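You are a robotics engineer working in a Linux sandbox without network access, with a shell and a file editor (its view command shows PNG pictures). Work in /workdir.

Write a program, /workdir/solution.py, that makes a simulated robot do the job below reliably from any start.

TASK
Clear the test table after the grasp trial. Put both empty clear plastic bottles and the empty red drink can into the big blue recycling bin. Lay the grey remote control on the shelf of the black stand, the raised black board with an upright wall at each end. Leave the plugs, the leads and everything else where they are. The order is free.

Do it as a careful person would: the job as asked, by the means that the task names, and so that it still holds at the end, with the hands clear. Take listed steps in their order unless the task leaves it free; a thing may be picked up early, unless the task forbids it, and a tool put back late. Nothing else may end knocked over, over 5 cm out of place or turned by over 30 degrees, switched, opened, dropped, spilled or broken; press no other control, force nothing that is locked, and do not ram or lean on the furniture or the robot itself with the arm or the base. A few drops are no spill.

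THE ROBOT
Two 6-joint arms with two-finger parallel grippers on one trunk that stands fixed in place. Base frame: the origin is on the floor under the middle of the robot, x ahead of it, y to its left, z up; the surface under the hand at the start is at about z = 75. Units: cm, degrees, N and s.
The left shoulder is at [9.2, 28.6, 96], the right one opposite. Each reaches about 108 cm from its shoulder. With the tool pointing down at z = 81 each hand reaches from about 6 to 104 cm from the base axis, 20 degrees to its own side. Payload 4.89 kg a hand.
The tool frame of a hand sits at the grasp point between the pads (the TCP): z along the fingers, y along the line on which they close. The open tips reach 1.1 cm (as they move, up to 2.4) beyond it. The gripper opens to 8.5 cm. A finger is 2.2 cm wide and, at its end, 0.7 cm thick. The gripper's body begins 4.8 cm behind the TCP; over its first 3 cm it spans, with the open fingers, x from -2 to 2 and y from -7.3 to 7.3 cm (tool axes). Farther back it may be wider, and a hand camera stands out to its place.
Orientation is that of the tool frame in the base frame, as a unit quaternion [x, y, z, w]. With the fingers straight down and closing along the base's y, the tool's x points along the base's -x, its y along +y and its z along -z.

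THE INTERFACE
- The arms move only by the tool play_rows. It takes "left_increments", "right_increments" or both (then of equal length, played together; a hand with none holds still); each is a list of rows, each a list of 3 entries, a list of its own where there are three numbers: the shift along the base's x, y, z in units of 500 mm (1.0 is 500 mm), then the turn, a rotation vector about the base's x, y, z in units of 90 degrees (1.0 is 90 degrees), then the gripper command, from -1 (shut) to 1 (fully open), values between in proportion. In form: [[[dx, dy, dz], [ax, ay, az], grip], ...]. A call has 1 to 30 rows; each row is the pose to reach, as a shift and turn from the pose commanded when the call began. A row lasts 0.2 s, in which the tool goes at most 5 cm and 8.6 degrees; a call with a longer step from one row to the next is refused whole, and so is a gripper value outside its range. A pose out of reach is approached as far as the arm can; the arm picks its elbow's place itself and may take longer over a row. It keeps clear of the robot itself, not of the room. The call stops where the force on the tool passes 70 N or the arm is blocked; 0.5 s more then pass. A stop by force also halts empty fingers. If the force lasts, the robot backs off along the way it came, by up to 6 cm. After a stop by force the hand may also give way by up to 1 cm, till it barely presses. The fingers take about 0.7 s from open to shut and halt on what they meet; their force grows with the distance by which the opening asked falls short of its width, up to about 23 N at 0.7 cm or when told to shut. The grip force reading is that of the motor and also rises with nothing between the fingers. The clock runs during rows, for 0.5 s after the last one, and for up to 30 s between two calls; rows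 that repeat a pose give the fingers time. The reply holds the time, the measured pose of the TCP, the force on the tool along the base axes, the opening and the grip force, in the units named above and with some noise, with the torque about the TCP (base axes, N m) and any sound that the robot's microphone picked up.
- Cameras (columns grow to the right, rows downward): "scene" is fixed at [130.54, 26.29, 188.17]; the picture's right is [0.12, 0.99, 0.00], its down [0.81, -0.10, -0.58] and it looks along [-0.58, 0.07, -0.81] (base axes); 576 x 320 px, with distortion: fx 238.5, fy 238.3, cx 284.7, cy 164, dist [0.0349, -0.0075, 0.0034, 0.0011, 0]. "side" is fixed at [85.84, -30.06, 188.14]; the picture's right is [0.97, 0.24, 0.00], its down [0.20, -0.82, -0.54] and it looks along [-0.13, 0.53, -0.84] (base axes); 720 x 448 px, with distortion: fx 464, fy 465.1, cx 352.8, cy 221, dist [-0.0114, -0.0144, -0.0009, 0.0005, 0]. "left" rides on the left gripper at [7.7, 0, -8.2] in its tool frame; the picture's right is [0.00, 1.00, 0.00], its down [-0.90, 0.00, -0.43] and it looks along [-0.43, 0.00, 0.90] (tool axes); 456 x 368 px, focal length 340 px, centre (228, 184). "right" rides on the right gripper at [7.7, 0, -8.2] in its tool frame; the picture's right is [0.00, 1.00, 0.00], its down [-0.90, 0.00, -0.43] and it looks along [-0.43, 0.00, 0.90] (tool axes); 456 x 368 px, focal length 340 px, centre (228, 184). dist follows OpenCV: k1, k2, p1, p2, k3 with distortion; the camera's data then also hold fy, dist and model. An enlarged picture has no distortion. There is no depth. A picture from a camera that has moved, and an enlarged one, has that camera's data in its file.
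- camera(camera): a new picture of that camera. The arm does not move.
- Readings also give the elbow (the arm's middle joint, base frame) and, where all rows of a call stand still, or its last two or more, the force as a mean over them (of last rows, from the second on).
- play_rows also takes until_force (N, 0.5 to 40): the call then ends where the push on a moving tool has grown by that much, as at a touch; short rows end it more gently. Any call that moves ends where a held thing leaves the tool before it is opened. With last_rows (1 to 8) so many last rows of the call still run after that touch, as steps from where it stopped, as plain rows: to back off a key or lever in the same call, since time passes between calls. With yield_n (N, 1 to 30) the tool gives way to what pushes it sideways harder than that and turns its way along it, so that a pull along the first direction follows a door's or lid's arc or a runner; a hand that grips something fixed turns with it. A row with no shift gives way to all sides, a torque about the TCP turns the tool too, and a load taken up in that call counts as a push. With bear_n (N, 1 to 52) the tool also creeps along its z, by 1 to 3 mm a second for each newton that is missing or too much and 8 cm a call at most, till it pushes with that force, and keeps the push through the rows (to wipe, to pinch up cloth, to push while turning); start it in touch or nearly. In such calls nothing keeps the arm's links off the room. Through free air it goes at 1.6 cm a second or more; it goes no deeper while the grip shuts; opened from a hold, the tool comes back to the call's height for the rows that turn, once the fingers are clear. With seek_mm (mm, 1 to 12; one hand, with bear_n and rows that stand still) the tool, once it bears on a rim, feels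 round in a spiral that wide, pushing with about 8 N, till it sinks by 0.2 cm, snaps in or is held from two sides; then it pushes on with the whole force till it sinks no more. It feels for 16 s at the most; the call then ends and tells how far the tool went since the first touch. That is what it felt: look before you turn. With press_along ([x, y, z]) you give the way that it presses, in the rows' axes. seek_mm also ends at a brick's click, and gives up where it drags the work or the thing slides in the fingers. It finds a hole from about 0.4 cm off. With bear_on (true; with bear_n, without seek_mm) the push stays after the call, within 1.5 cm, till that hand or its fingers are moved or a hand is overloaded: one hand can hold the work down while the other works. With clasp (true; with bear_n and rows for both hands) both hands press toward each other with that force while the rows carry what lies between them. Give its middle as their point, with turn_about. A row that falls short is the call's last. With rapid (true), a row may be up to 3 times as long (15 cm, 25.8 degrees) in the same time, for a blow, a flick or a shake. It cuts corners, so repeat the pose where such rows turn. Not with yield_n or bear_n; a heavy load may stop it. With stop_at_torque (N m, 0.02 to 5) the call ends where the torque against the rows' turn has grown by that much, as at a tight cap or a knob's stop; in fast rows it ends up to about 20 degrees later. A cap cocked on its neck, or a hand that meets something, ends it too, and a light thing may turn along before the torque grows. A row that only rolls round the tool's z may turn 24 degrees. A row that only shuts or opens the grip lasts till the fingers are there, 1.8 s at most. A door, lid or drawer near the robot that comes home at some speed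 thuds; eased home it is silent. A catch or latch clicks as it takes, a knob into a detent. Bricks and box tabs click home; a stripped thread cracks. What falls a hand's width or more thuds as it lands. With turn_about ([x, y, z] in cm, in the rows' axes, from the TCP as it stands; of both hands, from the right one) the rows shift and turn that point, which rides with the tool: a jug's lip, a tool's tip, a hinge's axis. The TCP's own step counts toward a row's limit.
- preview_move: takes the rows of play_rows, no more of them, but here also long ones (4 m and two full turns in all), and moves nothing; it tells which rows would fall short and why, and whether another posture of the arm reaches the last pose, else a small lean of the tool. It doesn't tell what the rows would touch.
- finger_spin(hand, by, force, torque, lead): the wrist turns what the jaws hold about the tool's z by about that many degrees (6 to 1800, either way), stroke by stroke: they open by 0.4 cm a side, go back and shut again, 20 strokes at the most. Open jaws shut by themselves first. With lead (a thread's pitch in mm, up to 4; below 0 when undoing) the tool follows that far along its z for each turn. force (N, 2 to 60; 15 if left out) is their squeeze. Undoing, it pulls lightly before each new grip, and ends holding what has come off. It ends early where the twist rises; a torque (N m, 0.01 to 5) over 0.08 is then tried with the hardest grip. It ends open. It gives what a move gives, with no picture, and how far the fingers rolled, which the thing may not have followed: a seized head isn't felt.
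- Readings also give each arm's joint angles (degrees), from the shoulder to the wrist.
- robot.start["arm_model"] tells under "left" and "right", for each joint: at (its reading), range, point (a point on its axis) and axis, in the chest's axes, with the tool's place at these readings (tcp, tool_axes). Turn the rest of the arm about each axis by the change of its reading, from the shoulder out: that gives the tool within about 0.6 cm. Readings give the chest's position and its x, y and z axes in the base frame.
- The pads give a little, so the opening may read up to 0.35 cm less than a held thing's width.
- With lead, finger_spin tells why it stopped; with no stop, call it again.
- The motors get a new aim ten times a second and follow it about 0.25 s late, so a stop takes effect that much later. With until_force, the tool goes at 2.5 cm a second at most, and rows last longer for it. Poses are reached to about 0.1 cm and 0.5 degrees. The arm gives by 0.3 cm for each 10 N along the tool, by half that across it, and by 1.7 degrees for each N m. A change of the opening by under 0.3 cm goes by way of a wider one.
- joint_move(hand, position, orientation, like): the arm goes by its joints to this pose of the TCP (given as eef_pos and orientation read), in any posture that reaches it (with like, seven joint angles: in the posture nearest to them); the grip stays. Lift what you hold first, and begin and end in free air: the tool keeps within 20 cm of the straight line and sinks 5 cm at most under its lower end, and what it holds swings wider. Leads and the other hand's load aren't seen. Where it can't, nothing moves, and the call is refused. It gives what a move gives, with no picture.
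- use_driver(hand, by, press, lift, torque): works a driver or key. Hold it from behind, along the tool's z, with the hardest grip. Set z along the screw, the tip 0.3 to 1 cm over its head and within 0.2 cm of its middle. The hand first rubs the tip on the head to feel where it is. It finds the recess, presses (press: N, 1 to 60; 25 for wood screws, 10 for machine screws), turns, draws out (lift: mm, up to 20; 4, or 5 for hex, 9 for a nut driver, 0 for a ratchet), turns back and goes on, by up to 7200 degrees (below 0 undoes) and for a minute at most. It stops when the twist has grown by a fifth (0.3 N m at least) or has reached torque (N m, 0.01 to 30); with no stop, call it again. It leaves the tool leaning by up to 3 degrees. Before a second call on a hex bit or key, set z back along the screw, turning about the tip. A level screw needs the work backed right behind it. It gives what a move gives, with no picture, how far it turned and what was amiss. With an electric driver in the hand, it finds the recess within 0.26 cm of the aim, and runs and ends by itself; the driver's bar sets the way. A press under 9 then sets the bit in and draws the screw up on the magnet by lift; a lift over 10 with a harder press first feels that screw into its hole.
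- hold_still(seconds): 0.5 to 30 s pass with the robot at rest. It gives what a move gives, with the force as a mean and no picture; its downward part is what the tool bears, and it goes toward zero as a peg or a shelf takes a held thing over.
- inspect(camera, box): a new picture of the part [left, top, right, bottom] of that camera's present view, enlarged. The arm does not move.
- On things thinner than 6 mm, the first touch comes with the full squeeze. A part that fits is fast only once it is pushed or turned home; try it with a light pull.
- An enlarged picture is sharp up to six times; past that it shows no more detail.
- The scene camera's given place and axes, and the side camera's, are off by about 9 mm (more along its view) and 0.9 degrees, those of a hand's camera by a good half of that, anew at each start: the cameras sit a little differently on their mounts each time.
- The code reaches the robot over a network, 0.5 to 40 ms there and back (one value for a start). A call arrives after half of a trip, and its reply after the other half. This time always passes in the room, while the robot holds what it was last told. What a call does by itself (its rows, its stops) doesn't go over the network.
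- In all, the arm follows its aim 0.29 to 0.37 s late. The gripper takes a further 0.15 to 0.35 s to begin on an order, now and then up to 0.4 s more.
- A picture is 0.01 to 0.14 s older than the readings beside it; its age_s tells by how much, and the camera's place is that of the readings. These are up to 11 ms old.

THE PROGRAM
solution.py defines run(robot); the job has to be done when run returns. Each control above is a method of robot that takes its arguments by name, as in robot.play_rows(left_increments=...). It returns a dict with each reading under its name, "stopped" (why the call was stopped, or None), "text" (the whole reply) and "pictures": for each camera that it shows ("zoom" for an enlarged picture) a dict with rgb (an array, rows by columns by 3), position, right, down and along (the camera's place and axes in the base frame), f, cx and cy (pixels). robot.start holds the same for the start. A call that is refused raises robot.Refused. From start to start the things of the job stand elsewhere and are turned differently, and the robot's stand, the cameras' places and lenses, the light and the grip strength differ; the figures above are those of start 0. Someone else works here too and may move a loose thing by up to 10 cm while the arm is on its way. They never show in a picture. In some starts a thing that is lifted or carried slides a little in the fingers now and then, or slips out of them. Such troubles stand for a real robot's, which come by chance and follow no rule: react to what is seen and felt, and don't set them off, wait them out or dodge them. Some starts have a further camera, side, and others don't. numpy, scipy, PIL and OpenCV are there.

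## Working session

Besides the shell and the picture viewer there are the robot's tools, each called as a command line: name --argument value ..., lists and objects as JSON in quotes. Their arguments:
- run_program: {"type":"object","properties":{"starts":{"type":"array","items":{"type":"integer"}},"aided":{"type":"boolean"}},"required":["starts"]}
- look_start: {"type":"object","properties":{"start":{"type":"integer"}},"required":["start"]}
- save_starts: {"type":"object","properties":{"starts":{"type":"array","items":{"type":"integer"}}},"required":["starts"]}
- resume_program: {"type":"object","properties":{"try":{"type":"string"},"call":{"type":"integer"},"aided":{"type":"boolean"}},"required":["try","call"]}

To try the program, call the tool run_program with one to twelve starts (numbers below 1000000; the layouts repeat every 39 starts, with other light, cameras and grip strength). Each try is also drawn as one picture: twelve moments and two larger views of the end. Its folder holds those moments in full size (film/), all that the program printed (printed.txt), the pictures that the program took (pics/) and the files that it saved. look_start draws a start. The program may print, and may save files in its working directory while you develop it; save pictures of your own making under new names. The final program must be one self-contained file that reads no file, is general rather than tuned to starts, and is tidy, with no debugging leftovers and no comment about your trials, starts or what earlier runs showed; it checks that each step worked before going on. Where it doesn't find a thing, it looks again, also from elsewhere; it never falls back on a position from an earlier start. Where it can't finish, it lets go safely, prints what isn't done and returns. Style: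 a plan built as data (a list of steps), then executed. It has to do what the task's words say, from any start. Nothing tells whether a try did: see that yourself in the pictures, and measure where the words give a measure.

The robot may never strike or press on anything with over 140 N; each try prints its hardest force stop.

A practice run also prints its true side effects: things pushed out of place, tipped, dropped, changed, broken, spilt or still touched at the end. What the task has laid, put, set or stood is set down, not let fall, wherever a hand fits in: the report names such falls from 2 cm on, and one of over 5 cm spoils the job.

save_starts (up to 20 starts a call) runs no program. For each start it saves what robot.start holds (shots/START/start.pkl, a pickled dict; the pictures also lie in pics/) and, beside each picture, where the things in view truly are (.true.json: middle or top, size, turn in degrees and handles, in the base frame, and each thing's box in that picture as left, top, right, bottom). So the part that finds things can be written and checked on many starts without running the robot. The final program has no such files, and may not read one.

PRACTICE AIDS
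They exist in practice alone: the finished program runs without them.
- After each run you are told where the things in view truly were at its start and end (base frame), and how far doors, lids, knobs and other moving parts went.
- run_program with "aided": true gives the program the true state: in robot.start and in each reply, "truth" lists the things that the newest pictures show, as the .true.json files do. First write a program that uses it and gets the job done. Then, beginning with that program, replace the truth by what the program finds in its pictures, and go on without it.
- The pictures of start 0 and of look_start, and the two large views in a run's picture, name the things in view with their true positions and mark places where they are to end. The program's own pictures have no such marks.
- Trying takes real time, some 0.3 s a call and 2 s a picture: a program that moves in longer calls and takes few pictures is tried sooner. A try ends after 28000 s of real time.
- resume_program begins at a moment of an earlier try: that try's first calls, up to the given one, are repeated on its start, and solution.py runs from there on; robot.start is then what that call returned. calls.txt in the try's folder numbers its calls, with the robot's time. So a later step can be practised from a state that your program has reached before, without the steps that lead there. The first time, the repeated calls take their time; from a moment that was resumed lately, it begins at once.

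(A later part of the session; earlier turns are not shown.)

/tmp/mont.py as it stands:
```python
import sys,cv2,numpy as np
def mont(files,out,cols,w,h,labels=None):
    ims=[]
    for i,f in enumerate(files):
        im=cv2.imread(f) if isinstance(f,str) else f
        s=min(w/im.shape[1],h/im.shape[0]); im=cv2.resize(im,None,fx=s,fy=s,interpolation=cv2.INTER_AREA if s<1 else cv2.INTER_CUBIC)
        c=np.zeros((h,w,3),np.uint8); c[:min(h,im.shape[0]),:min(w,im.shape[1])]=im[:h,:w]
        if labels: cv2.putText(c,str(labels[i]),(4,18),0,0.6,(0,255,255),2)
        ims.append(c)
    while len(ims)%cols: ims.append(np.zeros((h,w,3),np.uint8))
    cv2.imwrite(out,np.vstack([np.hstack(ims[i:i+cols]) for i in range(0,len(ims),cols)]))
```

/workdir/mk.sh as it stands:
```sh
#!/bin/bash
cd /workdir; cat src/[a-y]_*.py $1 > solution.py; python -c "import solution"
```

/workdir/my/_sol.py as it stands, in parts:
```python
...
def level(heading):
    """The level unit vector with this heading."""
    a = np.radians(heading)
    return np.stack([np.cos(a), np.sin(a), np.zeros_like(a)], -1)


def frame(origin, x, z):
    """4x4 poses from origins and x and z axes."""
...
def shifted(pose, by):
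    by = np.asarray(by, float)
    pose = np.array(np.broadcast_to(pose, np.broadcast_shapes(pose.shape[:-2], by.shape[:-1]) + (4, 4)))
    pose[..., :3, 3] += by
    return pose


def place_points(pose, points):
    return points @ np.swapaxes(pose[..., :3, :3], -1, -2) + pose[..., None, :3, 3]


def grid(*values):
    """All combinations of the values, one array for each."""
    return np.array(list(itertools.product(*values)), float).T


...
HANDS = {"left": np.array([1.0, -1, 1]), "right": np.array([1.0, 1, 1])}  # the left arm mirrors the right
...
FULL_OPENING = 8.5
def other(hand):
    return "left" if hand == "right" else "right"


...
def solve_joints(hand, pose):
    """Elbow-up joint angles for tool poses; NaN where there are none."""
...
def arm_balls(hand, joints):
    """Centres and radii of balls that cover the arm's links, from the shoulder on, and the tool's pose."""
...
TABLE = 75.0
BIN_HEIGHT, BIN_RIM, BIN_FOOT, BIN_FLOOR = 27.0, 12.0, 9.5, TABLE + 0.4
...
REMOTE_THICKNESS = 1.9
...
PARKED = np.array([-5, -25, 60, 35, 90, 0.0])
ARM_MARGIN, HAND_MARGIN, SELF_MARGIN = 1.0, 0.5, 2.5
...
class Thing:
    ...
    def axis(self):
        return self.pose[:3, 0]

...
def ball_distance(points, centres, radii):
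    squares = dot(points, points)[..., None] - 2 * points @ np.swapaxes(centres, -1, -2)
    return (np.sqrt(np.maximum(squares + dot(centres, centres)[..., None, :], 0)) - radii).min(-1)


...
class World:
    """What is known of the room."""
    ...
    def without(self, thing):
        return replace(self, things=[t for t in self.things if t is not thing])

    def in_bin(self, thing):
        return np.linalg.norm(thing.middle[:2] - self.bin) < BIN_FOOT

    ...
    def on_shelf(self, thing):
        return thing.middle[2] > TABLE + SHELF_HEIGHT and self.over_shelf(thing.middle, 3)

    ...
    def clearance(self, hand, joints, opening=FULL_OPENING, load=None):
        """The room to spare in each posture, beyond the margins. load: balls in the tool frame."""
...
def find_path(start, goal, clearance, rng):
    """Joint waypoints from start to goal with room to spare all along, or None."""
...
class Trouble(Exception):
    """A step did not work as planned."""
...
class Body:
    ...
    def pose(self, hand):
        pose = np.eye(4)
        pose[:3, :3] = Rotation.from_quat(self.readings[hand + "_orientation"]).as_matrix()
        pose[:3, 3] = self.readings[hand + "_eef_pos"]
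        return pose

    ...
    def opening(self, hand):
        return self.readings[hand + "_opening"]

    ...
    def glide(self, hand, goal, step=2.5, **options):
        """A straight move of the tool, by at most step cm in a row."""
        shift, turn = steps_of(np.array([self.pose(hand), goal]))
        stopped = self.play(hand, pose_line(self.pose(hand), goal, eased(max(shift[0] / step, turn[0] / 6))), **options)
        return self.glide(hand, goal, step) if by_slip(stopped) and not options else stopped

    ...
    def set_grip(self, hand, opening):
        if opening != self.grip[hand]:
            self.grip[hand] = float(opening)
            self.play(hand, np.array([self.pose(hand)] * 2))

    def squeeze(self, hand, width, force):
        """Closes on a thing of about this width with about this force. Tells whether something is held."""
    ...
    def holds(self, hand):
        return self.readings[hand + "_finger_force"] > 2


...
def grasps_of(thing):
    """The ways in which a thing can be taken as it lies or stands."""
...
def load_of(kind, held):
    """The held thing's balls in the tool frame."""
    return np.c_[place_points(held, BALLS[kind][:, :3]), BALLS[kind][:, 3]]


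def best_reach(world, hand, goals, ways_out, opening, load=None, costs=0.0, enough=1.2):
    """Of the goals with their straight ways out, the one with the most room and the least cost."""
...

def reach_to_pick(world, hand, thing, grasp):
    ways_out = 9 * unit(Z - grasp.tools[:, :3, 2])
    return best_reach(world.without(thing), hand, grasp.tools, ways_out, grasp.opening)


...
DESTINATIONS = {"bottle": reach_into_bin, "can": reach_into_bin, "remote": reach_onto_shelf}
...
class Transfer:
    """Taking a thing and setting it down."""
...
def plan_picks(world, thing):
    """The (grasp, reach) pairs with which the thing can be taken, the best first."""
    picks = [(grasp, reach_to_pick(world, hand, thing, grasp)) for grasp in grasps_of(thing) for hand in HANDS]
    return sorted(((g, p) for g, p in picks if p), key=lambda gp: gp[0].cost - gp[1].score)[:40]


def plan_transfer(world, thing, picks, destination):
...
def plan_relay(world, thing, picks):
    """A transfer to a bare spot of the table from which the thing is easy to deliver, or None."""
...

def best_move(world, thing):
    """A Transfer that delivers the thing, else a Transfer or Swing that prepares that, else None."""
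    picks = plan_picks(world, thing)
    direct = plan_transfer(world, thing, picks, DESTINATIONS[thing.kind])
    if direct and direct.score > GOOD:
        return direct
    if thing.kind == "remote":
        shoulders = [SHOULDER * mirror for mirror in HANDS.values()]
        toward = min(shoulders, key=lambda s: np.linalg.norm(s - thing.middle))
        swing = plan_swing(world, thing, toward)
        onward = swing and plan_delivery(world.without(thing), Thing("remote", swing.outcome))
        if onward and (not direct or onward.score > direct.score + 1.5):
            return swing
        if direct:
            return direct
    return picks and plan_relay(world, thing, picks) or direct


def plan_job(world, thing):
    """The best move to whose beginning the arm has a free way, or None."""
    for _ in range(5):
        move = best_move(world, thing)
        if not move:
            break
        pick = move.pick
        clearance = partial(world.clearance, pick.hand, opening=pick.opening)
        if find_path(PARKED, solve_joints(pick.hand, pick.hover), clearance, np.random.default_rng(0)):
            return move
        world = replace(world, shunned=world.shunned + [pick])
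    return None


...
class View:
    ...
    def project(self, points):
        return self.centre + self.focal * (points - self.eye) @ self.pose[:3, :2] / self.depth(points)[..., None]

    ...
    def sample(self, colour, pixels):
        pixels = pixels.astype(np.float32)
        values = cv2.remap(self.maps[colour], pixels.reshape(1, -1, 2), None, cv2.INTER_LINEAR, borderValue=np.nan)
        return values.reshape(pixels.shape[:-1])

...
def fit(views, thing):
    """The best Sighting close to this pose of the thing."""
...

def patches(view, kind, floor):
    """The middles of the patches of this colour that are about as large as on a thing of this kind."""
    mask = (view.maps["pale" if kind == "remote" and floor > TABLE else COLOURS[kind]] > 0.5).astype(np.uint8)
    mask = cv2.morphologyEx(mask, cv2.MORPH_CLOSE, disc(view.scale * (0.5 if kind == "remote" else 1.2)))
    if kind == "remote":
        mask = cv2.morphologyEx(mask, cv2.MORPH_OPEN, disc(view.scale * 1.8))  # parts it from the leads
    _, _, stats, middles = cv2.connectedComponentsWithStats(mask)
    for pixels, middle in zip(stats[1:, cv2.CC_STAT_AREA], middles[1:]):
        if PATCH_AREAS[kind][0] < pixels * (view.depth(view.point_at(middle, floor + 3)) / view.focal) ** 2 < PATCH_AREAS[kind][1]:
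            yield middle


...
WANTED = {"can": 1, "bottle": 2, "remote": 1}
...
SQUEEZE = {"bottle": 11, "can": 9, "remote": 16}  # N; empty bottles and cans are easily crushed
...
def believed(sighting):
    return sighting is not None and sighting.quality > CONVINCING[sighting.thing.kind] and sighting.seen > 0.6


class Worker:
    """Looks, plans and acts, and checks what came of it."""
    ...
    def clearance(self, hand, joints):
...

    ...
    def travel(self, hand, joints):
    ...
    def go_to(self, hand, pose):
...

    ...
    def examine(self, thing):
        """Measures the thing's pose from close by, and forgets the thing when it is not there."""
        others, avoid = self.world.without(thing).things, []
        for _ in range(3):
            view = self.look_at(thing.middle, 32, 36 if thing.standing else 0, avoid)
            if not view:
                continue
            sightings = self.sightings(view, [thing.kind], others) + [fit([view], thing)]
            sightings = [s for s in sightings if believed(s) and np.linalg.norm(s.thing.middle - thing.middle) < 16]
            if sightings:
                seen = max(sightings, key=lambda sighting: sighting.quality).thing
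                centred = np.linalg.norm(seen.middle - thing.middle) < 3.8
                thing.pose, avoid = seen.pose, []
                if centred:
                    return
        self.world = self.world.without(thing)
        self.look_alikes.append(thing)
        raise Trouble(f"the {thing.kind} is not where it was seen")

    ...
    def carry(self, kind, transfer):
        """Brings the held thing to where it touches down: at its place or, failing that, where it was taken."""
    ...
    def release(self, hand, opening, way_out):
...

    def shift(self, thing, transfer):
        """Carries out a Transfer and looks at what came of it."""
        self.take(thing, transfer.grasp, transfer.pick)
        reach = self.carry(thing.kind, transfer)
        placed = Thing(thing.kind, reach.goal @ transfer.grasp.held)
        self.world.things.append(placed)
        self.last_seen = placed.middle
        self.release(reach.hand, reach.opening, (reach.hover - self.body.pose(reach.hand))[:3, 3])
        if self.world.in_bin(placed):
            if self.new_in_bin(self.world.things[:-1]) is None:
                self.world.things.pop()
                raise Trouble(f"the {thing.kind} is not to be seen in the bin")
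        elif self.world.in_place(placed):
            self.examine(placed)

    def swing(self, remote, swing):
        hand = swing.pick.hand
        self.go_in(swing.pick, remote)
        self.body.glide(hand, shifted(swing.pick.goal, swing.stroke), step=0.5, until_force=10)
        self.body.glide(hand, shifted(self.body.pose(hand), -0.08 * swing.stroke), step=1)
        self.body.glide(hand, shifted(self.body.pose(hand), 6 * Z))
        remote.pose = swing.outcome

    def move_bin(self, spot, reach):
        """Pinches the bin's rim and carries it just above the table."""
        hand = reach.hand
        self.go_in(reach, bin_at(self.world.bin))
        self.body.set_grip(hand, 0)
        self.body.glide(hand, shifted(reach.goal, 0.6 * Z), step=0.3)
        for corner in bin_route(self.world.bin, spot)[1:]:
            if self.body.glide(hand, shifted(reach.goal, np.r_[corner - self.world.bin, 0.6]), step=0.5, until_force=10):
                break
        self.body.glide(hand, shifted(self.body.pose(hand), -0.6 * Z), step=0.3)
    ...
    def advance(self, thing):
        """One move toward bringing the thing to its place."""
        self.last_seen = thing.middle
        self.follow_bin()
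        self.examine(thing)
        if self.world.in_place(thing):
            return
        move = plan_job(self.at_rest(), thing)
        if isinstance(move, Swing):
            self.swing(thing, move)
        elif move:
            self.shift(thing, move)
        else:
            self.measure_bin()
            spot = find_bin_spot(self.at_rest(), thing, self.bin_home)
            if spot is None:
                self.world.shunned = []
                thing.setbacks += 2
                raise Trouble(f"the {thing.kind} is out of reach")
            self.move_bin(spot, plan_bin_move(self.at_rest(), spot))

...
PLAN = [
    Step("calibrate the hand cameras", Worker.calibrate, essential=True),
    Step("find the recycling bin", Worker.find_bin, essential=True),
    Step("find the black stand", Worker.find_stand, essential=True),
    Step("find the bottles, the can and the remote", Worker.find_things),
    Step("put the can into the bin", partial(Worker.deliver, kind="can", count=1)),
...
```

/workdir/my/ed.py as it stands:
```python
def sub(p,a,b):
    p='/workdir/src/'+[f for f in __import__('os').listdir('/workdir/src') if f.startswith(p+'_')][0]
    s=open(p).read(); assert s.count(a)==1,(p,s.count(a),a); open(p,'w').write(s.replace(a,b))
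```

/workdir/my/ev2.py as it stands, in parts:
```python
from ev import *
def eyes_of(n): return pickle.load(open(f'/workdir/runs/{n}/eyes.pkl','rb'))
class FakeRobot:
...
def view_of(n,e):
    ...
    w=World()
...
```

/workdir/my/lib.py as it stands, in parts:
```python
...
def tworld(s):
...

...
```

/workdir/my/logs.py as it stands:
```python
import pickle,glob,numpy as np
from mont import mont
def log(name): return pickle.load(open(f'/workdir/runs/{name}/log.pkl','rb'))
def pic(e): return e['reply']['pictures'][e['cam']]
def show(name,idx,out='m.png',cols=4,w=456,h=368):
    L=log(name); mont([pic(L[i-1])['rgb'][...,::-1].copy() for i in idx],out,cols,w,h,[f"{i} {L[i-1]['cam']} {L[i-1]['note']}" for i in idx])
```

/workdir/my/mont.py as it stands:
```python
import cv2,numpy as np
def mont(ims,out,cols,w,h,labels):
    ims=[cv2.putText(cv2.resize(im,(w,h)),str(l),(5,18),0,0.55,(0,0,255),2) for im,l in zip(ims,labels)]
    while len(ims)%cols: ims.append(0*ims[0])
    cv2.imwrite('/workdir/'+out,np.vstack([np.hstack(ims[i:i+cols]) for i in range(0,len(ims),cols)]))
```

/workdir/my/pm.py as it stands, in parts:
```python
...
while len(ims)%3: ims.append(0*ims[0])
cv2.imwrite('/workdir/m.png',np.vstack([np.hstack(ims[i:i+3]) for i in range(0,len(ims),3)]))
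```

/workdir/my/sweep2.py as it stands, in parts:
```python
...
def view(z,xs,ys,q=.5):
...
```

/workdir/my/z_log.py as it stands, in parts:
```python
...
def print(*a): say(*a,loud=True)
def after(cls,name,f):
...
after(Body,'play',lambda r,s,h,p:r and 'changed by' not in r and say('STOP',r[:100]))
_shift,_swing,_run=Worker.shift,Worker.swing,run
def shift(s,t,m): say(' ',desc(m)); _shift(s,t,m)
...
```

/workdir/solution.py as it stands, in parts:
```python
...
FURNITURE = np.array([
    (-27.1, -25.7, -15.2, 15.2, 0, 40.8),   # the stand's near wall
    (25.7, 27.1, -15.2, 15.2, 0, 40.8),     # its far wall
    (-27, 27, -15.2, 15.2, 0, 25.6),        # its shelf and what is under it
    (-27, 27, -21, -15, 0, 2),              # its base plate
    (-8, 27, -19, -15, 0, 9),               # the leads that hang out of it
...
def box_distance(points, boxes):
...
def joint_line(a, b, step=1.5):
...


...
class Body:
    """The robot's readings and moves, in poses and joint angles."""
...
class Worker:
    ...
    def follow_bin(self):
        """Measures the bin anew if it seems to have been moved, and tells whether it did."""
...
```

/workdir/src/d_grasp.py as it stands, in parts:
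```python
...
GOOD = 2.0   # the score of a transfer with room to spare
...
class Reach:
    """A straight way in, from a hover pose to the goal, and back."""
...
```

```bash
cd /workdir; cat > /tmp/e.py <<'EOF'
import sys; sys.path.insert(0,'/workdir/my')
from ed import sub
sub('a','''    return np.concatenate(centres, -2), np.concatenate([[r] * n for _, _, r, n in links]), tool
''','''    return np.concatenate(centres, -2), np.concatenate([[r] * n for _, _, r, n in links]), tool
''')
sub('b','''        return abs(self.axis[2]) > 0.7
''','''        return abs(self.axis[2]) > 0.7

    @property
    def face_down(self):
        return self.kind == "remote" and self.pose[2, 2] < 0
''')
sub('b','''        return self.on_shelf(thing) if thing.kind == "remote" else self.in_bin(thing)
''','''        return self.on_shelf(thing) and not thing.face_down if thing.kind == "remote" else self.in_bin(thing)
''')
sub('d','''def best_move(world, thing):
    """A Transfer that delivers the thing, else a Transfer or Swing that prepares that, else None."""
    picks = plan_picks(world, thing)
''','''@dataclass
class Handover:
    """Turning the remote over: one hand offers it in free air, and the other takes it from the side of its buttons."""
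    grasp: Grasp
    pick: Reach
    offer: Reach
    onward: Transfer


def plan_offer(world, hand, grasp, onward):
    """The Reaches with which this hand offers the remote and the other takes it with the onward grasp, or None."""
    x, y, height, heading, slope, roll = grid((38, 50), range(-36, 37, 12), (22, 32, 42), range(0, 360, 30), (-40, 0, 40),
                                              range(0, 360, 45))
    poses = shifted(Rotation.from_euler("ZYZ", np.c_[heading, 90 + slope, roll], degrees=True).as_matrix(), np.c_[x, y, TABLE + height])
    return None


def best_move(world, thing):
    """A Transfer that delivers the thing, else a move that prepares that, else None."""
    picks = plan_picks(world, thing)
''')
EOF
python - <<'EOF'
s=open('/tmp/e.py').read()
a=s.index('def plan_offer'); b=s.index('def best_move(world, thing):\n    """A Transfer that delivers the thing, else a move')
new='''def plan_offer(world, hand, grasp, onward):
    """The Reaches with which this hand offers the remote and the other takes it with the onward grasp, or None."""
    x, y, height = grid((38, 50), range(-36, 37, 12), (22, 32, 42))
    spots = np.c_[x, y, TABLE + height][np.hypot(x - world.bin[0], y - world.bin[1]) > 2 * BIN_RIM]
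    turns = Rotation.from_euler("ZYZ", grid(range(0, 360, 30), (50, 90, 130), range(0, 360, 45)).T, degrees=True).as_matrix()
    poses = frame(spots[:, None], turns[..., 0], turns[..., 2]).reshape(-1, 4, 4)
    giving, taking = poses @ np.linalg.inv(grasp.held), poses @ np.linalg.inv(onward.held)
    links, radii, _ = arm_balls(hand, solve_joints(hand, giving))
    apart = ball_distance(arm_balls(other(hand), solve_joints(other(hand), taking))[0], links, radii).min(1) > 14
    giving, taking, load = giving[apart], taking[apart], load_of("remote", grasp.held)
    costs = (poses[apart, 2, 3] - TABLE) / 10
    for _ in range(12):
        offer = best_reach(world, hand, giving, -15 * giving[:, :3, 2], FULL_OPENING, load, costs, enough=3)
        if not offer:
            break
        chosen = (giving == offer.goal).all((1, 2))
        take = best_reach(world, other(hand), taking[chosen], -15 * taking[chosen, :3, 2], FULL_OPENING, enough=3)
        if take:
            return offer, take
        costs = np.where(chosen, np.inf, costs)
    return None


def plan_handover(world, remote, picks):
    rest, face_up = world.without(remote), Thing("remote", np.eye(4))
    onwards = sorted((g for g in grasps_of(face_up) if g.held[2, 2] < -0.85), key=lambda g: g.cost)
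    for grasp, pick in picks[:12]:
        held_at = np.linalg.inv(grasp.held)[0, 3]
        for onward in [g for g in onwards if abs(np.linalg.inv(g.held)[0, 3] - held_at) > 5][:4]:
            reaches = plan_offer(rest, pick.hand, grasp, onward)
            if reaches:
                offered, takes = Thing("remote", reaches[0].goal @ grasp.held), [(onward, reaches[1])]
                transfer = plan_transfer(rest, offered, takes, reach_onto_shelf) or plan_relay(rest, offered, takes)
                if transfer:
                    return Handover(grasp, pick, reaches[0], transfer)
    return None


'''
open('/tmp/e.py','w').write(s[:a]+new+s[b:])
EOF
python /tmp/e.py; cd my; cat > t31.py <<'EOF'
from lib import *
import time
rng=np.random.default_rng(0)
for sy,by in ((14.8,-2),(54.8,59),(-25.2,-57),(44.8,20),(-15,-30)):
  for pos in ((-15,0,25.6),(-10,-40,0),(-30,-30,0),(-45,12,0)):
    w=World(stand=frame([96.8,sy,TABLE],X,Z),bin=np.array([33.,by]))
    r=Thing('remote',frame(place_points(w.stand,np.array([pos],float))[0]+0.95*Z,level(rng.uniform(0,360)),-Z)); w.things=[r]
    t=time.time(); picks=plan_picks(w,r); h=picks and plan_handover(w,r,picks)
    if not h: print(sy,pos,len(picks),None,round(time.time()-t,1)); continue
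    q=solve_joints(h.pick.hand,h.offer.goal); w2=replace(w.without(r),joints={h.pick.hand:q,other(h.pick.hand):PARKED}); o=other(h.pick.hand)
    c=w2.clearance(o,solve_joints(o,np.array([h.onward.pick.hover]))); p=find_path(PARKED,solve_joints(o,h.onward.pick.hover),partial(w2.clearance,o),rng)
    print(sy,pos,len(picks),h.pick.hand,h.offer.goal[:3,3].round(),h.offer.goal[:3,2].round(1),h.onward.pick.goal[:3,2].round(1),round(h.offer.score,1),round(h.onward.pick.score,1),'relay' if isinstance(h.onward.destination,partial) else 'shelf',c.round(1),p and len(p),round(time.time()-t,1))
EOF
OMP_NUM_THREADS=1 python t31.py
```

```text
Still running in the background as job /tmp/bash_jobs.1000/faf2630761f4 (pid 5045).
```

```bash
J=/tmp/bash_jobs.1000/faf2630761f4; cat $J/stdout $J/stderr; kill -- -$(cat $J/pid); sleep 1; cat $J/stdout
```

```text
(no output)
```

```bash
cd /workdir; python - <<'EOF'
s=open('src/d_grasp.py').read()
a=s.index('def plan_offer'); b=s.index('def plan_handover')
new='''def plan_offer(world, hand, grasp, onward):
    """The Reaches with which this hand offers the remote and the other takes it with the onward grasp, or None."""
    x, y, height = grid((38, 50), range(-36, 37, 12), (22, 32, 42))
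    spots = np.c_[x, y, TABLE + height][np.hypot(x - world.bin[0], y - world.bin[1]) > 2 * BIN_RIM]
    turns = Rotation.from_euler("ZYZ", grid(range(0, 360, 30), (50, 90, 130), range(0, 360, 45)).T, degrees=True).as_matrix()
    poses = frame(spots[:, None], turns[..., 0], turns[..., 2]).reshape(-1, 4, 4)
    roles = {hand: grasp, other(hand): onward}
    goals = {name: poses @ np.linalg.inv(role.held) for name, role in roles.items()}
    hovers = {name: shifted(goal, -15 * goal[:, :3, 2]) for name, goal in goals.items()}
    joints = {name: solve_joints(name, np.array([goals[name], hovers[name]])) for name in HANDS}
    some = np.flatnonzero(np.all([np.abs(q[1] - q[0]).max(1) < 45 for q in joints.values()], 0))
    (left, radii, _), (right, _, _) = (arm_balls(name, joints[name][0, some]) for name in HANDS)
    rooms = [world.clearance(name, joints[name][:, some], load=load_of("remote", roles[name].held)).min(0) for name in HANDS]
    room = np.min([*rooms, (ball_distance(left, right, radii) - radii).min(1) - 2 * SELF_MARGIN], 0)
    if room.max(initial=0) < 2:
        return None
    best = some[np.argmax(np.minimum(room, 4) - 10 * (room < 2) - poses[some, 2, 3] / 10)]
    return [Reach(name, hovers[name][best], goals[name][best], FULL_OPENING, GOOD) for name in roles]


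'''
open('src/d_grasp.py','w').write(s[:a]+new+s[b:])
EOF
cd my; OMP_NUM_THREADS=1 timeout 200 python -u t31.py
```

```text
14.8 (-15, 0, 25.6) 40 left [ 51. -35. 108.] [-0.4 -0.7 -0.6] [0.4 0.7 0.6] 2.0 2.0 relay [3.2] 6 3.9
14.8 (-10, -40, 0) 40 right [ 50.  35. 118.] [ 0.   0.8 -0.6] [-0.  -0.8  0.6] 2.0 2.0 shelf [1.7] 6 3.0
14.8 (-30, -30, 0) 40 right [ 50.  35. 118.] [ 0.   0.8 -0.6] [-0.  -0.8  0.6] 2.0 2.0 shelf [1.7] 6 4.2
14.8 (-45, 12, 0) 40 left [ 51. -35. 108.] [-0.4 -0.7 -0.6] [0.4 0.7 0.6] 2.0 2.0 relay [3.2] 5 8.1
54.8 (-15, 0, 25.6) 40 left [ 39. -11. 116.] [-0.7 -0.4  0.6] [ 0.7  0.4 -0.6] 2.0 2.0 relay [8.6] 2 7.4
54.8 (-10, -40, 0) 40 left [ 39. -11. 116.] [-0.7 -0.4  0.6] [ 0.7  0.4 -0.6] 2.0 2.0 relay [8.6] 2 8.5
54.8 (-30, -30, 0) 40 left [ 39. -11. 116.] [-0.7 -0.4  0.6] [ 0.7  0.4 -0.6] 2.0 2.0 relay [8.6] 2 6.1
54.8 (-45, 12, 0) 0 None 0.6
-25.2 (-15, 0, 25.6) 27 right [ 51.  35. 108.] [-0.4  0.7 -0.6] [ 0.4 -0.7  0.6] 2.0 2.0 relay [3.2] 5 6.4
-25.2 (-10, -40, 0) 40 right [ 51.  35. 108.] [-0.4  0.7 -0.6] [ 0.4 -0.7  0.6] 2.0 2.0 relay [3.2] 5 7.3
-25.2 (-30, -30, 0) 40 right [ 51.  35. 108.] [-0.3  0.6 -0.7] [ 0.4 -0.7  0.6] 2.0 2.0 relay [3.2] 6 7.4
-25.2 (-45, 12, 0) 40 left [ 37.   1. 118.] [ 0.4 -0.7 -0.6] [-0.4  0.7  0.6] 2.0 2.0 shelf [4.7] 3 4.5
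44.8 (-15, 0, 25.6) 21 left [ 51. -34. 107.] [-0.3 -0.5 -0.8] [0.5 0.8 0.4] 2.0 2.0 relay [5.2] 5 9.4
44.8 (-10, -40, 0) 32 right [ 49. -37. 116.] [0.4 0.7 0.5] [-0.4 -0.7 -0.6] 2.0 2.0 shelf [5.6] 2 2.1
44.8 (-30, -30, 0) 40 right [ 50. -37. 117.] [0. 1. 0.] [-0. -1. -0.] 2.0 2.0 shelf [5.5] 2 4.5
44.8 (-45, 12, 0) 0 None 0.4
-15 (-15, 0, 25.6) 2 right [ 50.  21. 115.] [ 0.   0.7 -0.7] [-0.  -0.8  0.6] 2.0 2.0 relay [5.6] 5 5.7
-15 (-10, -40, 0) 0 None 0.5
-15 (-30, -30, 0) 0 None 0.6
-15 (-45, 12, 0) 40 right [ 51.  35. 108.] [-0.3  0.6 -0.7] [ 0.4 -0.7  0.6] 2.0 2.0 relay [3.2] 5 9.4
```

```bash
cd /workdir; cat > /tmp/e.py <<'EOF'
import sys; sys.path.insert(0,'/workdir/my')
from ed import sub
sub('d','''def plan_handover(world, remote, picks):
''','''def plan_handover(world, remote, picks):
    """A Handover that begins with one of these picks and ends on the shelf or on a bare spot, or None."""
''')
sub('d','''    picks = plan_picks(world, thing)
    direct = plan_transfer(world, thing, picks, DESTINATIONS[thing.kind])
    if direct''','''    picks = plan_picks(world, thing)
    if thing.face_down:
        handover = plan_handover(world, thing, picks)
        if handover or world.on_shelf(thing):
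            return handover
    direct = plan_transfer(world, thing, picks, DESTINATIONS[thing.kind])
    if direct''')
sub('h','''    def shift(self, thing, transfer):
        """Carries out a Transfer and looks at what came of it."""
        self.take(thing, transfer.grasp, transfer.pick)
        reach = self.carry(thing.kind, transfer)
        placed = Thing(thing.kind, reach.goal @ transfer.grasp.held)
''','''    def set_down(self, kind, transfer):
        """Brings the held thing to its place and looks at what came of it."""
        reach = self.carry(kind, transfer)
        placed = Thing(kind, reach.goal @ transfer.grasp.held)
''')
sub('h','''f"the {thing.kind} is not to be seen in the bin"''','''f"the {kind} is not to be seen in the bin"''')
sub('h','''    def swing(self, remote, swing):
''','''    def shift(self, thing, transfer):
        self.take(thing, transfer.grasp, transfer.pick)
        self.set_down(thing.kind, transfer)

    def take_over(self, offer, reach, grasp):
        """Offers the held remote and closes the other hand on it. Tells whether that worked."""
        try:
            self.go_to(offer.hand, offer.goal)
            self.body.set_grip(reach.hand, reach.opening)
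            self.travel(reach.hand, solve_joints(reach.hand, reach.hover))
        except Trouble:
            return False
        arrived = self.body.holds(offer.hand) and not self.body.glide(reach.hand, reach.goal, step=0.5, until_force=4)
        if arrived and self.body.squeeze(reach.hand, grasp.width, SQUEEZE["remote"]):
            return True
        self.body.set_grip(reach.hand, reach.opening)
        self.body.glide(reach.hand, reach.hover)
        return False

    def turn_over(self, remote, handover):
        offer, onward = handover.offer, handover.onward
        self.take(remote, handover.grasp, handover.pick)
        if not self.take_over(offer, onward.pick, onward.grasp):
            self.set_down("remote", Transfer(handover.grasp, handover.pick, handover.pick, reach_onto_shelf))
            self.world.shunned.append(handover.pick)
            raise Trouble("the other hand missed the remote")
        self.release(offer.hand, offer.opening, (offer.hover - offer.goal)[:3, 3])
        self.loads[onward.pick.hand] = load_of("remote", onward.grasp.held)
        self.set_down("remote", replace(onward, pick=onward.place))

    def swing(self, remote, swing):
''')
sub('h','''            self.swing(thing, move)
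        elif move:''','''            self.swing(thing, move)
        elif isinstance(move, Handover):
            self.turn_over(thing, move)
        elif move:''')
sub('h','''                if centred:
                    return
''','''                if centred:
                    if thing.kind == "remote":
                        thing.pose = frame(thing.middle, thing.axis, Z if shows_buttons(view, thing) else -Z)
                    return
''')
sub('f','''def patches(view, kind, floor):
''','''def shows_buttons(view, remote):
    return True


def patches(view, kind, floor):
''')
EOF
python /tmp/e.py
python - <<'EOF'
s=open('/workdir/my/z_log.py').read()
s=s.replace("_shift,_swing,_run=Worker.shift,Worker.swing,run","after(Worker,'take_over',lambda r,s,o,*a:print('takeover',r,o.hand,o.goal[:3,3].round(),s.body.readings[other(o.hand)+'_finger_force'],s.body.opening(other(o.hand))))\n_shift,_swing,_run=Worker.shift,Worker.swing,run")
open('/workdir/my/z_log.py','w').write(s)
EOF
cat > my/z_flip.py <<'EOF'

PLAN[4:7]=[]
WANTED_ALL=dict(WANTED)
SEEN=[]
def shows_buttons(view,remote):
    t=TRUE['remote'][0]['tilt']
    SEEN.append(t); print('face',t)
    return t<90 and any(x>90 for x in SEEN)
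EOF
./mk.sh "my/z_log.py my/z_flip.py"; for s in 20 59 66 56; do python - <<EOF
EOF
done
```

```text
(no output)
```

run_program --starts '[18,27]' --aided true

```text
start 18: the program ran to its end; ended at 311 s after 104 calls; force stops 0; side effects: none; picture: runs/021_start18/film.png
truly, at the start (base frame, cm): water bottle middle [69.4, -34.9, 78.1], turned -121.0 degrees; recycling bin middle [34.8, -3.2, 88.5], turned 1.0 degrees; water bottle middle [83.1, -19.7, 78.1], turned -21.0 degrees; drink can middle [35.1, 14.8, 81.1], turned -116.0 degrees; remote control middle [92.4, -36.6, 75.9], turned -8.0 degrees; black stand shelf top [96.8, 14.8, 100.6], turned -90.0 degrees
truly, at the end (base frame, cm): water bottle middle [69.4, -34.9, 78.1], turned -121.0 degrees; recycling bin middle [34.8, -3.3, 88.5], turned 1.0 degrees; water bottle middle [83.1, -19.7, 78.1], turned -21.0 degrees; drink can middle [37.5, 9.6, 78.2], turned -99.0 degrees; remote control middle [82.2, 14.6, 101.5], turned 108.0 degrees; black stand shelf top [96.8, 14.8, 100.6], turned -90.0 degrees
truly, parts that move: remote power button slides from 0 (shut) to 1 (open) mm: -0 at the start, -0 to -0 on the way, -0 at the end; remote page three button slides from 0 (shut) to 1 (open) mm: -0 at the start, -0 to -0 on the way, -0 at the end; remote page four button slides from 0 (shut) to 1 (open) mm: -0 at the start, -0 to -0 on the way, -0 at the end; remote page one button slides from 0 (shut) to 1 (open) mm: -0 at the start, -0 to -0 on the way, -0 at the end; remote page two button slides from 0 (shut) to 1 (open) mm: -0 at the start, -0 to -0 on the way, -0 at the end; remote brighter button slides from 0 (shut) to 1 (open) mm: -0 at the start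, -0 to -0 on the way, -0 at the end; remote dimmer button slides from 0 (shut) to 1 (open) mm: -0 at the start, -0 to -0 on the way, -0 at the end; rail carriage slides from 0 (shut) to 90 (open) mm: 0 at the start, 0 to 0 on the way, 0 at the end
60 p19 BIN SEEMED MOVED
70 p20 face 0
115 p21 takeover True right [ 50. -38. 106.] 18.8 5.26
153 p22 face 180
153 p24 face 180
199 p25 takeover True left [ 39.  25. 116.] 18.6 5.34
205 p25 there is no place for the remote; trying again
259 p26 search bottle[83.0,-20.1,78.2]-110 err 0.4 0d t90 | bottle[69.3,-35.3,78.2]148 err 0.4 -1d t90 | can[35.0,14.4,81.1]S err 5.5 0d t90 | remote[39.2,23.8,76.0]70 err 1.6 -0d t0
262 p28 face 0
304 p30 face 0
311 p30 All is done.

start 27: the program ran to its end; ended at 340 s after 129 calls; force stops 0; side effects: none; picture: runs/021_start27/film.png
truly, at the start (base frame, cm): water bottle middle [69.4, -74.9, 78.1], turned -121.0 degrees; recycling bin middle [32.1, -57.5, 88.5], turned 153.0 degrees; water bottle middle [83.1, -59.7, 78.1], turned -21.0 degrees; drink can middle [48.3, -0.8, 81.1], turned 0.0 degrees; remote control middle [97.8, -71.6, 75.9], turned 91.0 degrees; black stand shelf top [96.7, -25.2, 100.6], turned -90.0 degrees
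truly, at the end (base frame, cm): water bottle middle [69.4, -74.9, 78.1], turned -121.0 degrees; recycling bin middle [31.9, -57.5, 88.5], turned 146.0 degrees; water bottle middle [83.1, -59.7, 78.1], turned -21.0 degrees; drink can middle [48.3, -0.8, 81.1], turned 0.0 degrees; remote control middle [82.5, -25.1, 101.5], turned -71.0 degrees; black stand shelf top [96.7, -25.2, 100.6], turned -90.0 degrees
truly, parts that move: remote page one button slides from 0 (shut) to 1 (open) mm: -0 at the start, -0 to -0 on the way, -0 at the end; remote page three button slides from 0 (shut) to 1 (open) mm: -0 at the start, -0 to -0 on the way, -0 at the end; remote brighter button slides from 0 (shut) to 1 (open) mm: -0 at the start, -0 to -0 on the way, -0 at the end; remote page two button slides from 0 (shut) to 1 (open) mm: -0 at the start, -0 to -0 on the way, -0 at the end; remote page four button slides from 0 (shut) to 1 (open) mm: -0 at the start, -0 to -0 on the way, -0 at the end; remote dimmer button slides from 0 (shut) to 1 (open) mm: -0 at the start, -0 to -0 on the way, -0 at the end; remote power button slides from 0 (shut) to 1 (open) mm: -0 at the start, -0 to -0 on the way, -0 at the end; rail carriage slides from 0 (shut) to 90 (open) mm: 0 at the start, 0 to 0 on the way, 0 at the end
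65 p20 face 0
121 p25 face 0
168 p26 takeover True right [ 53. -39.  98.] 23.1 5.35
201 p28 face 180
248 p29 takeover True left [ 37. -11. 118.] 23.3 5.33
285 p30 face 0
340 p33 All is done.
```

```bash
cd /workdir; cat runs/021_start18/trace.txt | tail -12 | cut -c1-170; cd my; cat > t32.py <<'EOF'
from lib import *
import time
rng=np.random.default_rng(0)
w=tworld(18); w.things.pop()
for yaw in (60,84,108,130):
    r=Thing('remote',frame((82.3,13,101.55),level(float(yaw)),-Z)); w1=replace(w,things=w.things+[r])
    h=plan_job(w1,r); g=h.pick.hand; o=other(g)
    qg=solve_joints(g,h.offer.hover); qt=solve_joints(o,h.onward.pick.goal)
    w2=replace(w,joints={g:qg,o:qt})
    p=find_path(qg,PARKED,partial(w2.clearance,g),rng)
    print(h.offer.goal[:3,3].round(),g,qg.round(),qt.round(),w2.clearance(g,np.array([qg,PARKED])),p and len(p))
EOF
OMP_NUM_THREADS=1 timeout 200 python -u t32.py
```

```text
153 p22 exam remote[87.4,14.5,101.6]143 err 0.2 -0d t180
153 p24 face 180
153 p24 exam remote[87.4,14.5,101.6]143 err 0.2 -0d t180
199 p25 takeover True left [ 39.  25. 116.] 18.6 5.34
205 p25 there is no place for the remote; trying again
259 p26 search bottle[83.0,-20.1,78.2]-110 err 0.4 0d t90 | bottle[69.3,-35.3,78.2]148 err 0.4 -1d t90 | can[35.0,14.4,81.1]S err 5.5 0d t90 | remote[39.2,23.8,76.0]70 er
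262 p28 face 0
262 p28 exam remote[39.7,25.1,76.0]71 err 0.2 0d t0
262 p28   direct l t0 2.1 2.2
304 p30 face 0
304 p30 exam remote[82.4,14.9,101.6]107 err 0.4 -0d t0
311 p30 All is done.
[ 50. -34. 117.] left [ 28.  22.  92. 172.  32. 153.] [-40.  14.  99.  23.  40.   0.] [6.24390411 5.99034309] 2
[ 51. -35. 108.] left [34. 46. 28. 77. 48. 95.] [-46.  33. 118. -12.  42. 113.] [8.16516106 5.99034309] 2
[ 51. -35. 108.] left [34. 46. 28. 77. 48. 95.] [-46.  33. 118. -12.  42. 113.] [8.16516106 5.99034309] 2
[ 51. -35. 108.] left [34. 46. 28. 77. 48. 95.] [-46.  33. 118. -12.  42. 113.] [8.16516106 5.99034309] 2
```

```bash
cd /workdir; cat > /tmp/e.py <<'EOF'
import sys; sys.path.insert(0,'/workdir/my')
from ed import sub
sub('d','''    if room.max(initial=0) < 2:
        return None
    best = some[np.argmax(np.minimum(room, 4) - 10 * (room < 2) - poses[some, 2, 3] / 10)]
    return [Reach(name, hovers[name][best], goals[name][best], FULL_OPENING, GOOD) for name in roles]
''','''    some, room = some[room > 2], room[room > 2]
    for i in some[np.argsort(poses[some, 2, 3] / 10 - np.minimum(room, 4))[:4]]:
        reaches = [Reach(name, hovers[name][i], goals[name][i], FULL_OPENING, GOOD) for name in roles]
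        met = replace(world, joints={name: joints[name][0, i] for name in HANDS})
        if all(has_way(met, reach) for reach in reaches):
            return reaches
    return None
''')
sub('d','''        if not move:
            break
        pick = move.pick
        clearance = partial(world.clearance, pick.hand, opening=pick.opening)
        if find_path(PARKED, solve_joints(pick.hand, pick.hover), clearance, np.random.default_rng(0)):
            return move
        world = replace(world, shunned=world.shunned + [pick])
''','''        if not move or has_way(world, move.pick):
            return move or None
        world = replace(world, shunned=world.shunned + [move.pick])
''')
sub('d','''def reach_to_pick(world, hand, thing, grasp):
''','''def has_way(world, reach):
    """Whether the arm has a free way between its parked posture and the hover pose."""
    clearance = partial(world.clearance, reach.hand, opening=reach.opening)
    return bool(find_path(PARKED, solve_joints(reach.hand, reach.hover), clearance, np.random.default_rng(0)))


def reach_to_pick(world, hand, thing, grasp):
''')
sub('d','return move or None','return move')
EOF
python /tmp/e.py; cd my; cat > t33.py <<'EOF'
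from ev2 import *
from logs import log,pic
import sys
ims=[];rows=[]
for run in sorted(r for r in os.listdir('/workdir/runs') if r[:3] in ('016','017','018','021','022','023','024') and os.path.exists(f'/workdir/runs/{r}/log.pkl')):
    for i,e in enumerate(log(run)):
        t=[t for t in e['reply'].get('truth',[]) if t['name']=='remote control']
        if e['note']!='examine' or not t: continue
        t=t[0]; v=view_of(run,e); c=np.array(t['centre'])
        if np.linalg.norm(v.project(c)-v.centre)>70: continue
        s=fit([v],Thing('remote',frame(c,level(t['yaw']*1.),Z)))
        if not believed(s): continue
        xs,ys=np.meshgrid(np.arange(-9.5,9.6,0.1),np.arange(-3,3.05,0.1))
        P=place_points(s.thing.pose,np.stack([xs,ys,0*xs+0.95],-1).reshape(-1,3)); uv=v.project(P).reshape(*xs.shape,2).astype('f4')
        ims.append((t['tilt'],run,i,cv2.remap(pic(e)['rgb'],uv,None,cv2.INTER_LINEAR),v.sample('shade',uv),c[2]>90,np.linalg.norm(v.eye-c)))
pickle.dump(ims,open('faces.pkl','wb'))
ims.sort(key=lambda r:-r[0]); print(len(ims))
sel=ims[:4]+ims[4::2][:26]
g=[cv2.putText(r[3][...,::-1].copy(),str(r[0]),(2,12),0,0.4,(0,0,255),1) for r in sel]
while len(g)%5: g.append(0*g[0])
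cv2.imwrite('/workdir/m.png',np.vstack([np.hstack(g[i:i+5]) for i in range(0,len(g),5)]))
EOF
OMP_NUM_THREADS=1 timeout 400 python -u t33.py
```

```text
76
```

View /workdir/m.png

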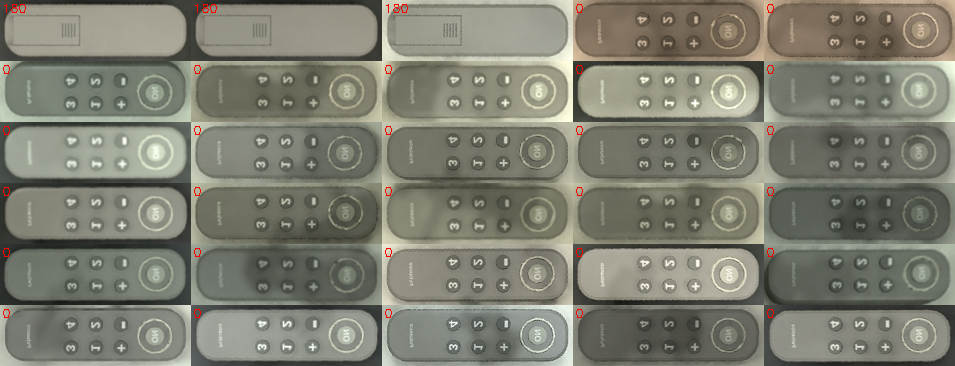

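```bash
cd /workdir; cat > /tmp/e.py <<'EOF'
import sys; sys.path.insert(0,'/workdir/my')
from ed import sub
sub('f','''def shows_buttons(view, remote):
    return True
''','''def shows_buttons(view, remote):
    """The remote's face has buttons on both sides of its middle; its back is plain on one side at least."""
    x, y = np.meshgrid(np.linspace(-4, 4, 80), np.linspace(-1.8, 1.8, 36))
    points = np.stack([x, y, 0 * x], -1) @ remote.pose[:3, :3].T + remote.middle + REMOTE_THICKNESS / 2 * Z
    shade = view.sample("shade", view.project(points))
    detail = cv2.GaussianBlur(shade, (0, 0), 1) - cv2.GaussianBlur(shade, (0, 0), 3)
    return not any(half.std() < PLAIN for half in np.hsplit(detail, 2))
''')
sub('f','''WIDE, NARROW =''','''PLAIN = 0.01  # a surface whose fine shade varies by less than this is blank
WIDE, NARROW =''')
EOF
python /tmp/e.py; cd my; cat > t34.py <<'EOF'
import pickle,numpy as np,cv2
R=[]
for t,run,i,rgb,shade,shelf,d in pickle.load(open('faces.pkl','rb')):
    s=shade[12:48,55:135]; det=cv2.GaussianBlur(s,(0,0),1)-cv2.GaussianBlur(s,(0,0),3)
    R.append((round(float(min(h.std() for h in np.hsplit(det,2))),4),t,run[4:],round(d)))
R.sort(); print(R[:12],R[-2:],sum(np.isnan(r[0]) for r in R))
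EOF
python t34.py
```

```text
[(0.0014, 180, 'start18', 32), (0.0015, 180, 'start18', 32), (0.0018, 180, 'start27', 31), (0.0555, 0, 'start53', 32), (0.0559, 0, 'start7', 32), (0.0572, 0, 'start0', 32), (0.0582, 0, 'start44', 31), (0.0604, 0, 'start17', 32), (0.0604, 0, 'start54', 42), (0.0612, 0, 'start7', 32), (0.0636, 0, 'start18', 32), (0.0636, 0, 'start49', 33)] [(0.0777, 0, 'start27', 32), (0.0784, 0, 'start33', 32)] 0
```

```bash
cd /workdir; cat > /tmp/e.py <<'EOF'
import sys; sys.path.insert(0,'/workdir/my')
from ed import sub
sub('f','PLAIN = 0.01 ','PLAIN = 0.02 ')
sub('b','''    (-8, 27, -19, -15, 0, 9),               # the leads that hang out of it
    (-8, 27, -22, -15, 0, 5),
    (-21, 100''','''    (-21, 100''')
sub('b','''    (-52.5, -46, -47, -33.5, 0, 3),         # the two junction boxes
''','''    (-18, -4, 60, 74, 0, 36),               # the tall thing beside the turntable
], float)
# The same for small things with gaps between them, into which something may roll.
CLUTTER = np.array([
    (-8, 27, -19, -15, 0, 9),               # the leads that hang out of the stand
    (-8, 27, -22, -15, 0, 5),
    (-52.5, -46, -47, -33.5, 0, 3),         # the two junction boxes
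''')
sub('b','''    (-42, -6, 49, 82, 0, 6),
    (-18, -4, 60, 74, 0, 36),
''','''    (-42, -6, 49, 82, 0, 6),
''')
sub('b','''    setbacks: int = 0
''','''    setbacks: int = 0
    leeway: float = 0  # how far the hand may reach down into clutter for it
''')
sub('b','''    shunned: list = field(default_factory=list)   # the reaches that did not work
''','''    shunned: list = field(default_factory=list)   # the reaches that did not work
    leeway: float = 0                             # the clutter counts as lower by so much
''')
sub('b','''            nearest = box_distance(place_points(np.linalg.inv(self.stand), points).astype(np.float32), FURNITURE)
''','''            boxes = np.vstack([FURNITURE, CLUTTER - (0, 0, 0, 0, self.leeway, self.leeway)])
            nearest = box_distance(place_points(np.linalg.inv(self.stand), points).astype(np.float32), boxes)
''')
sub('f','furniture = World(world.stand)','furniture = World(world.stand, leeway=world.leeway)')
sub('h','''            for tilt in (24, 36):
''','''            for tilt, self.world.leeway in ((24, 0), (36, 10)):
''')
sub('h','''            self.world.floor = TABLE

''','''            self.world.floor, self.world.leeway = TABLE, 0

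''')
sub('h','''        self.last_seen = thing.middle
        self.follow_bin()
''','''        self.last_seen, self.world.leeway = thing.middle, thing.leeway
        self.follow_bin()
''')
sub('h','''                thing.setbacks += 2
''','''                thing.leeway += 4
''')
sub('h','''            for tilt, self.world.leeway in ((24, 0), (36, 10)):
''','''            for tilt, leeway in ((24, 0), (36, 10)):
                self.world.leeway = leeway
''')
EOF
python /tmp/e.py
cat > my/z_drop.py <<'EOF'

import os,time
DR=np.random.default_rng(int(time.time()*1000)%2**31)
TODROP={k:1 for k in ('can','bottle','remote')}
_carry=Worker.carry; _follow=Body.follow; ARM=[None]
def carry(s,kind,t):
    if TODROP[kind]>0: TODROP[kind]-=1; ARM[0]=(kind,t.place.hand)
    return _carry(s,kind,t)
def follow(s,hand,path):
    if not ARM[0] or ARM[0][1]!=hand: return _follow(s,hand,path)
    kind=ARM[0][0]; ARM[0]=None
    line=np.concatenate([joint_line(a,b,0.5) for a,b in zip(path,path[1:])]); ends=np.cumsum([len(joint_line(a,b,0.5)) for a,b in zip(path,path[1:])])
    i=int(DR.uniform(0.05,0.85)*len(line)); k=int((ends<=i).sum())
    _follow(s,hand,path[:k+1]+[line[i]])
    s.set_grip(hand,FULL_OPENING)
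    print('DROP',kind,s.pose(hand)[:3,3].round())
    return 'the held thing left the tool'
Worker.carry,Body.follow=carry,follow
EOF
./mk.sh "my/z_log.py my/z_drop.py"; grep -n "tall thing" -B3 solution.py | head -5
```

```text
191-    (2, 41, -65, -40, 80, 120),             # its lamp
192-    (24, 35, -82, -22, 0, 5),               # its rail
193-    (31, 80, -50, 0, 0, 40),                # the computer
194:    (-18, -4, 60, 74, 0, 36),               # the tall thing beside the turntable
```

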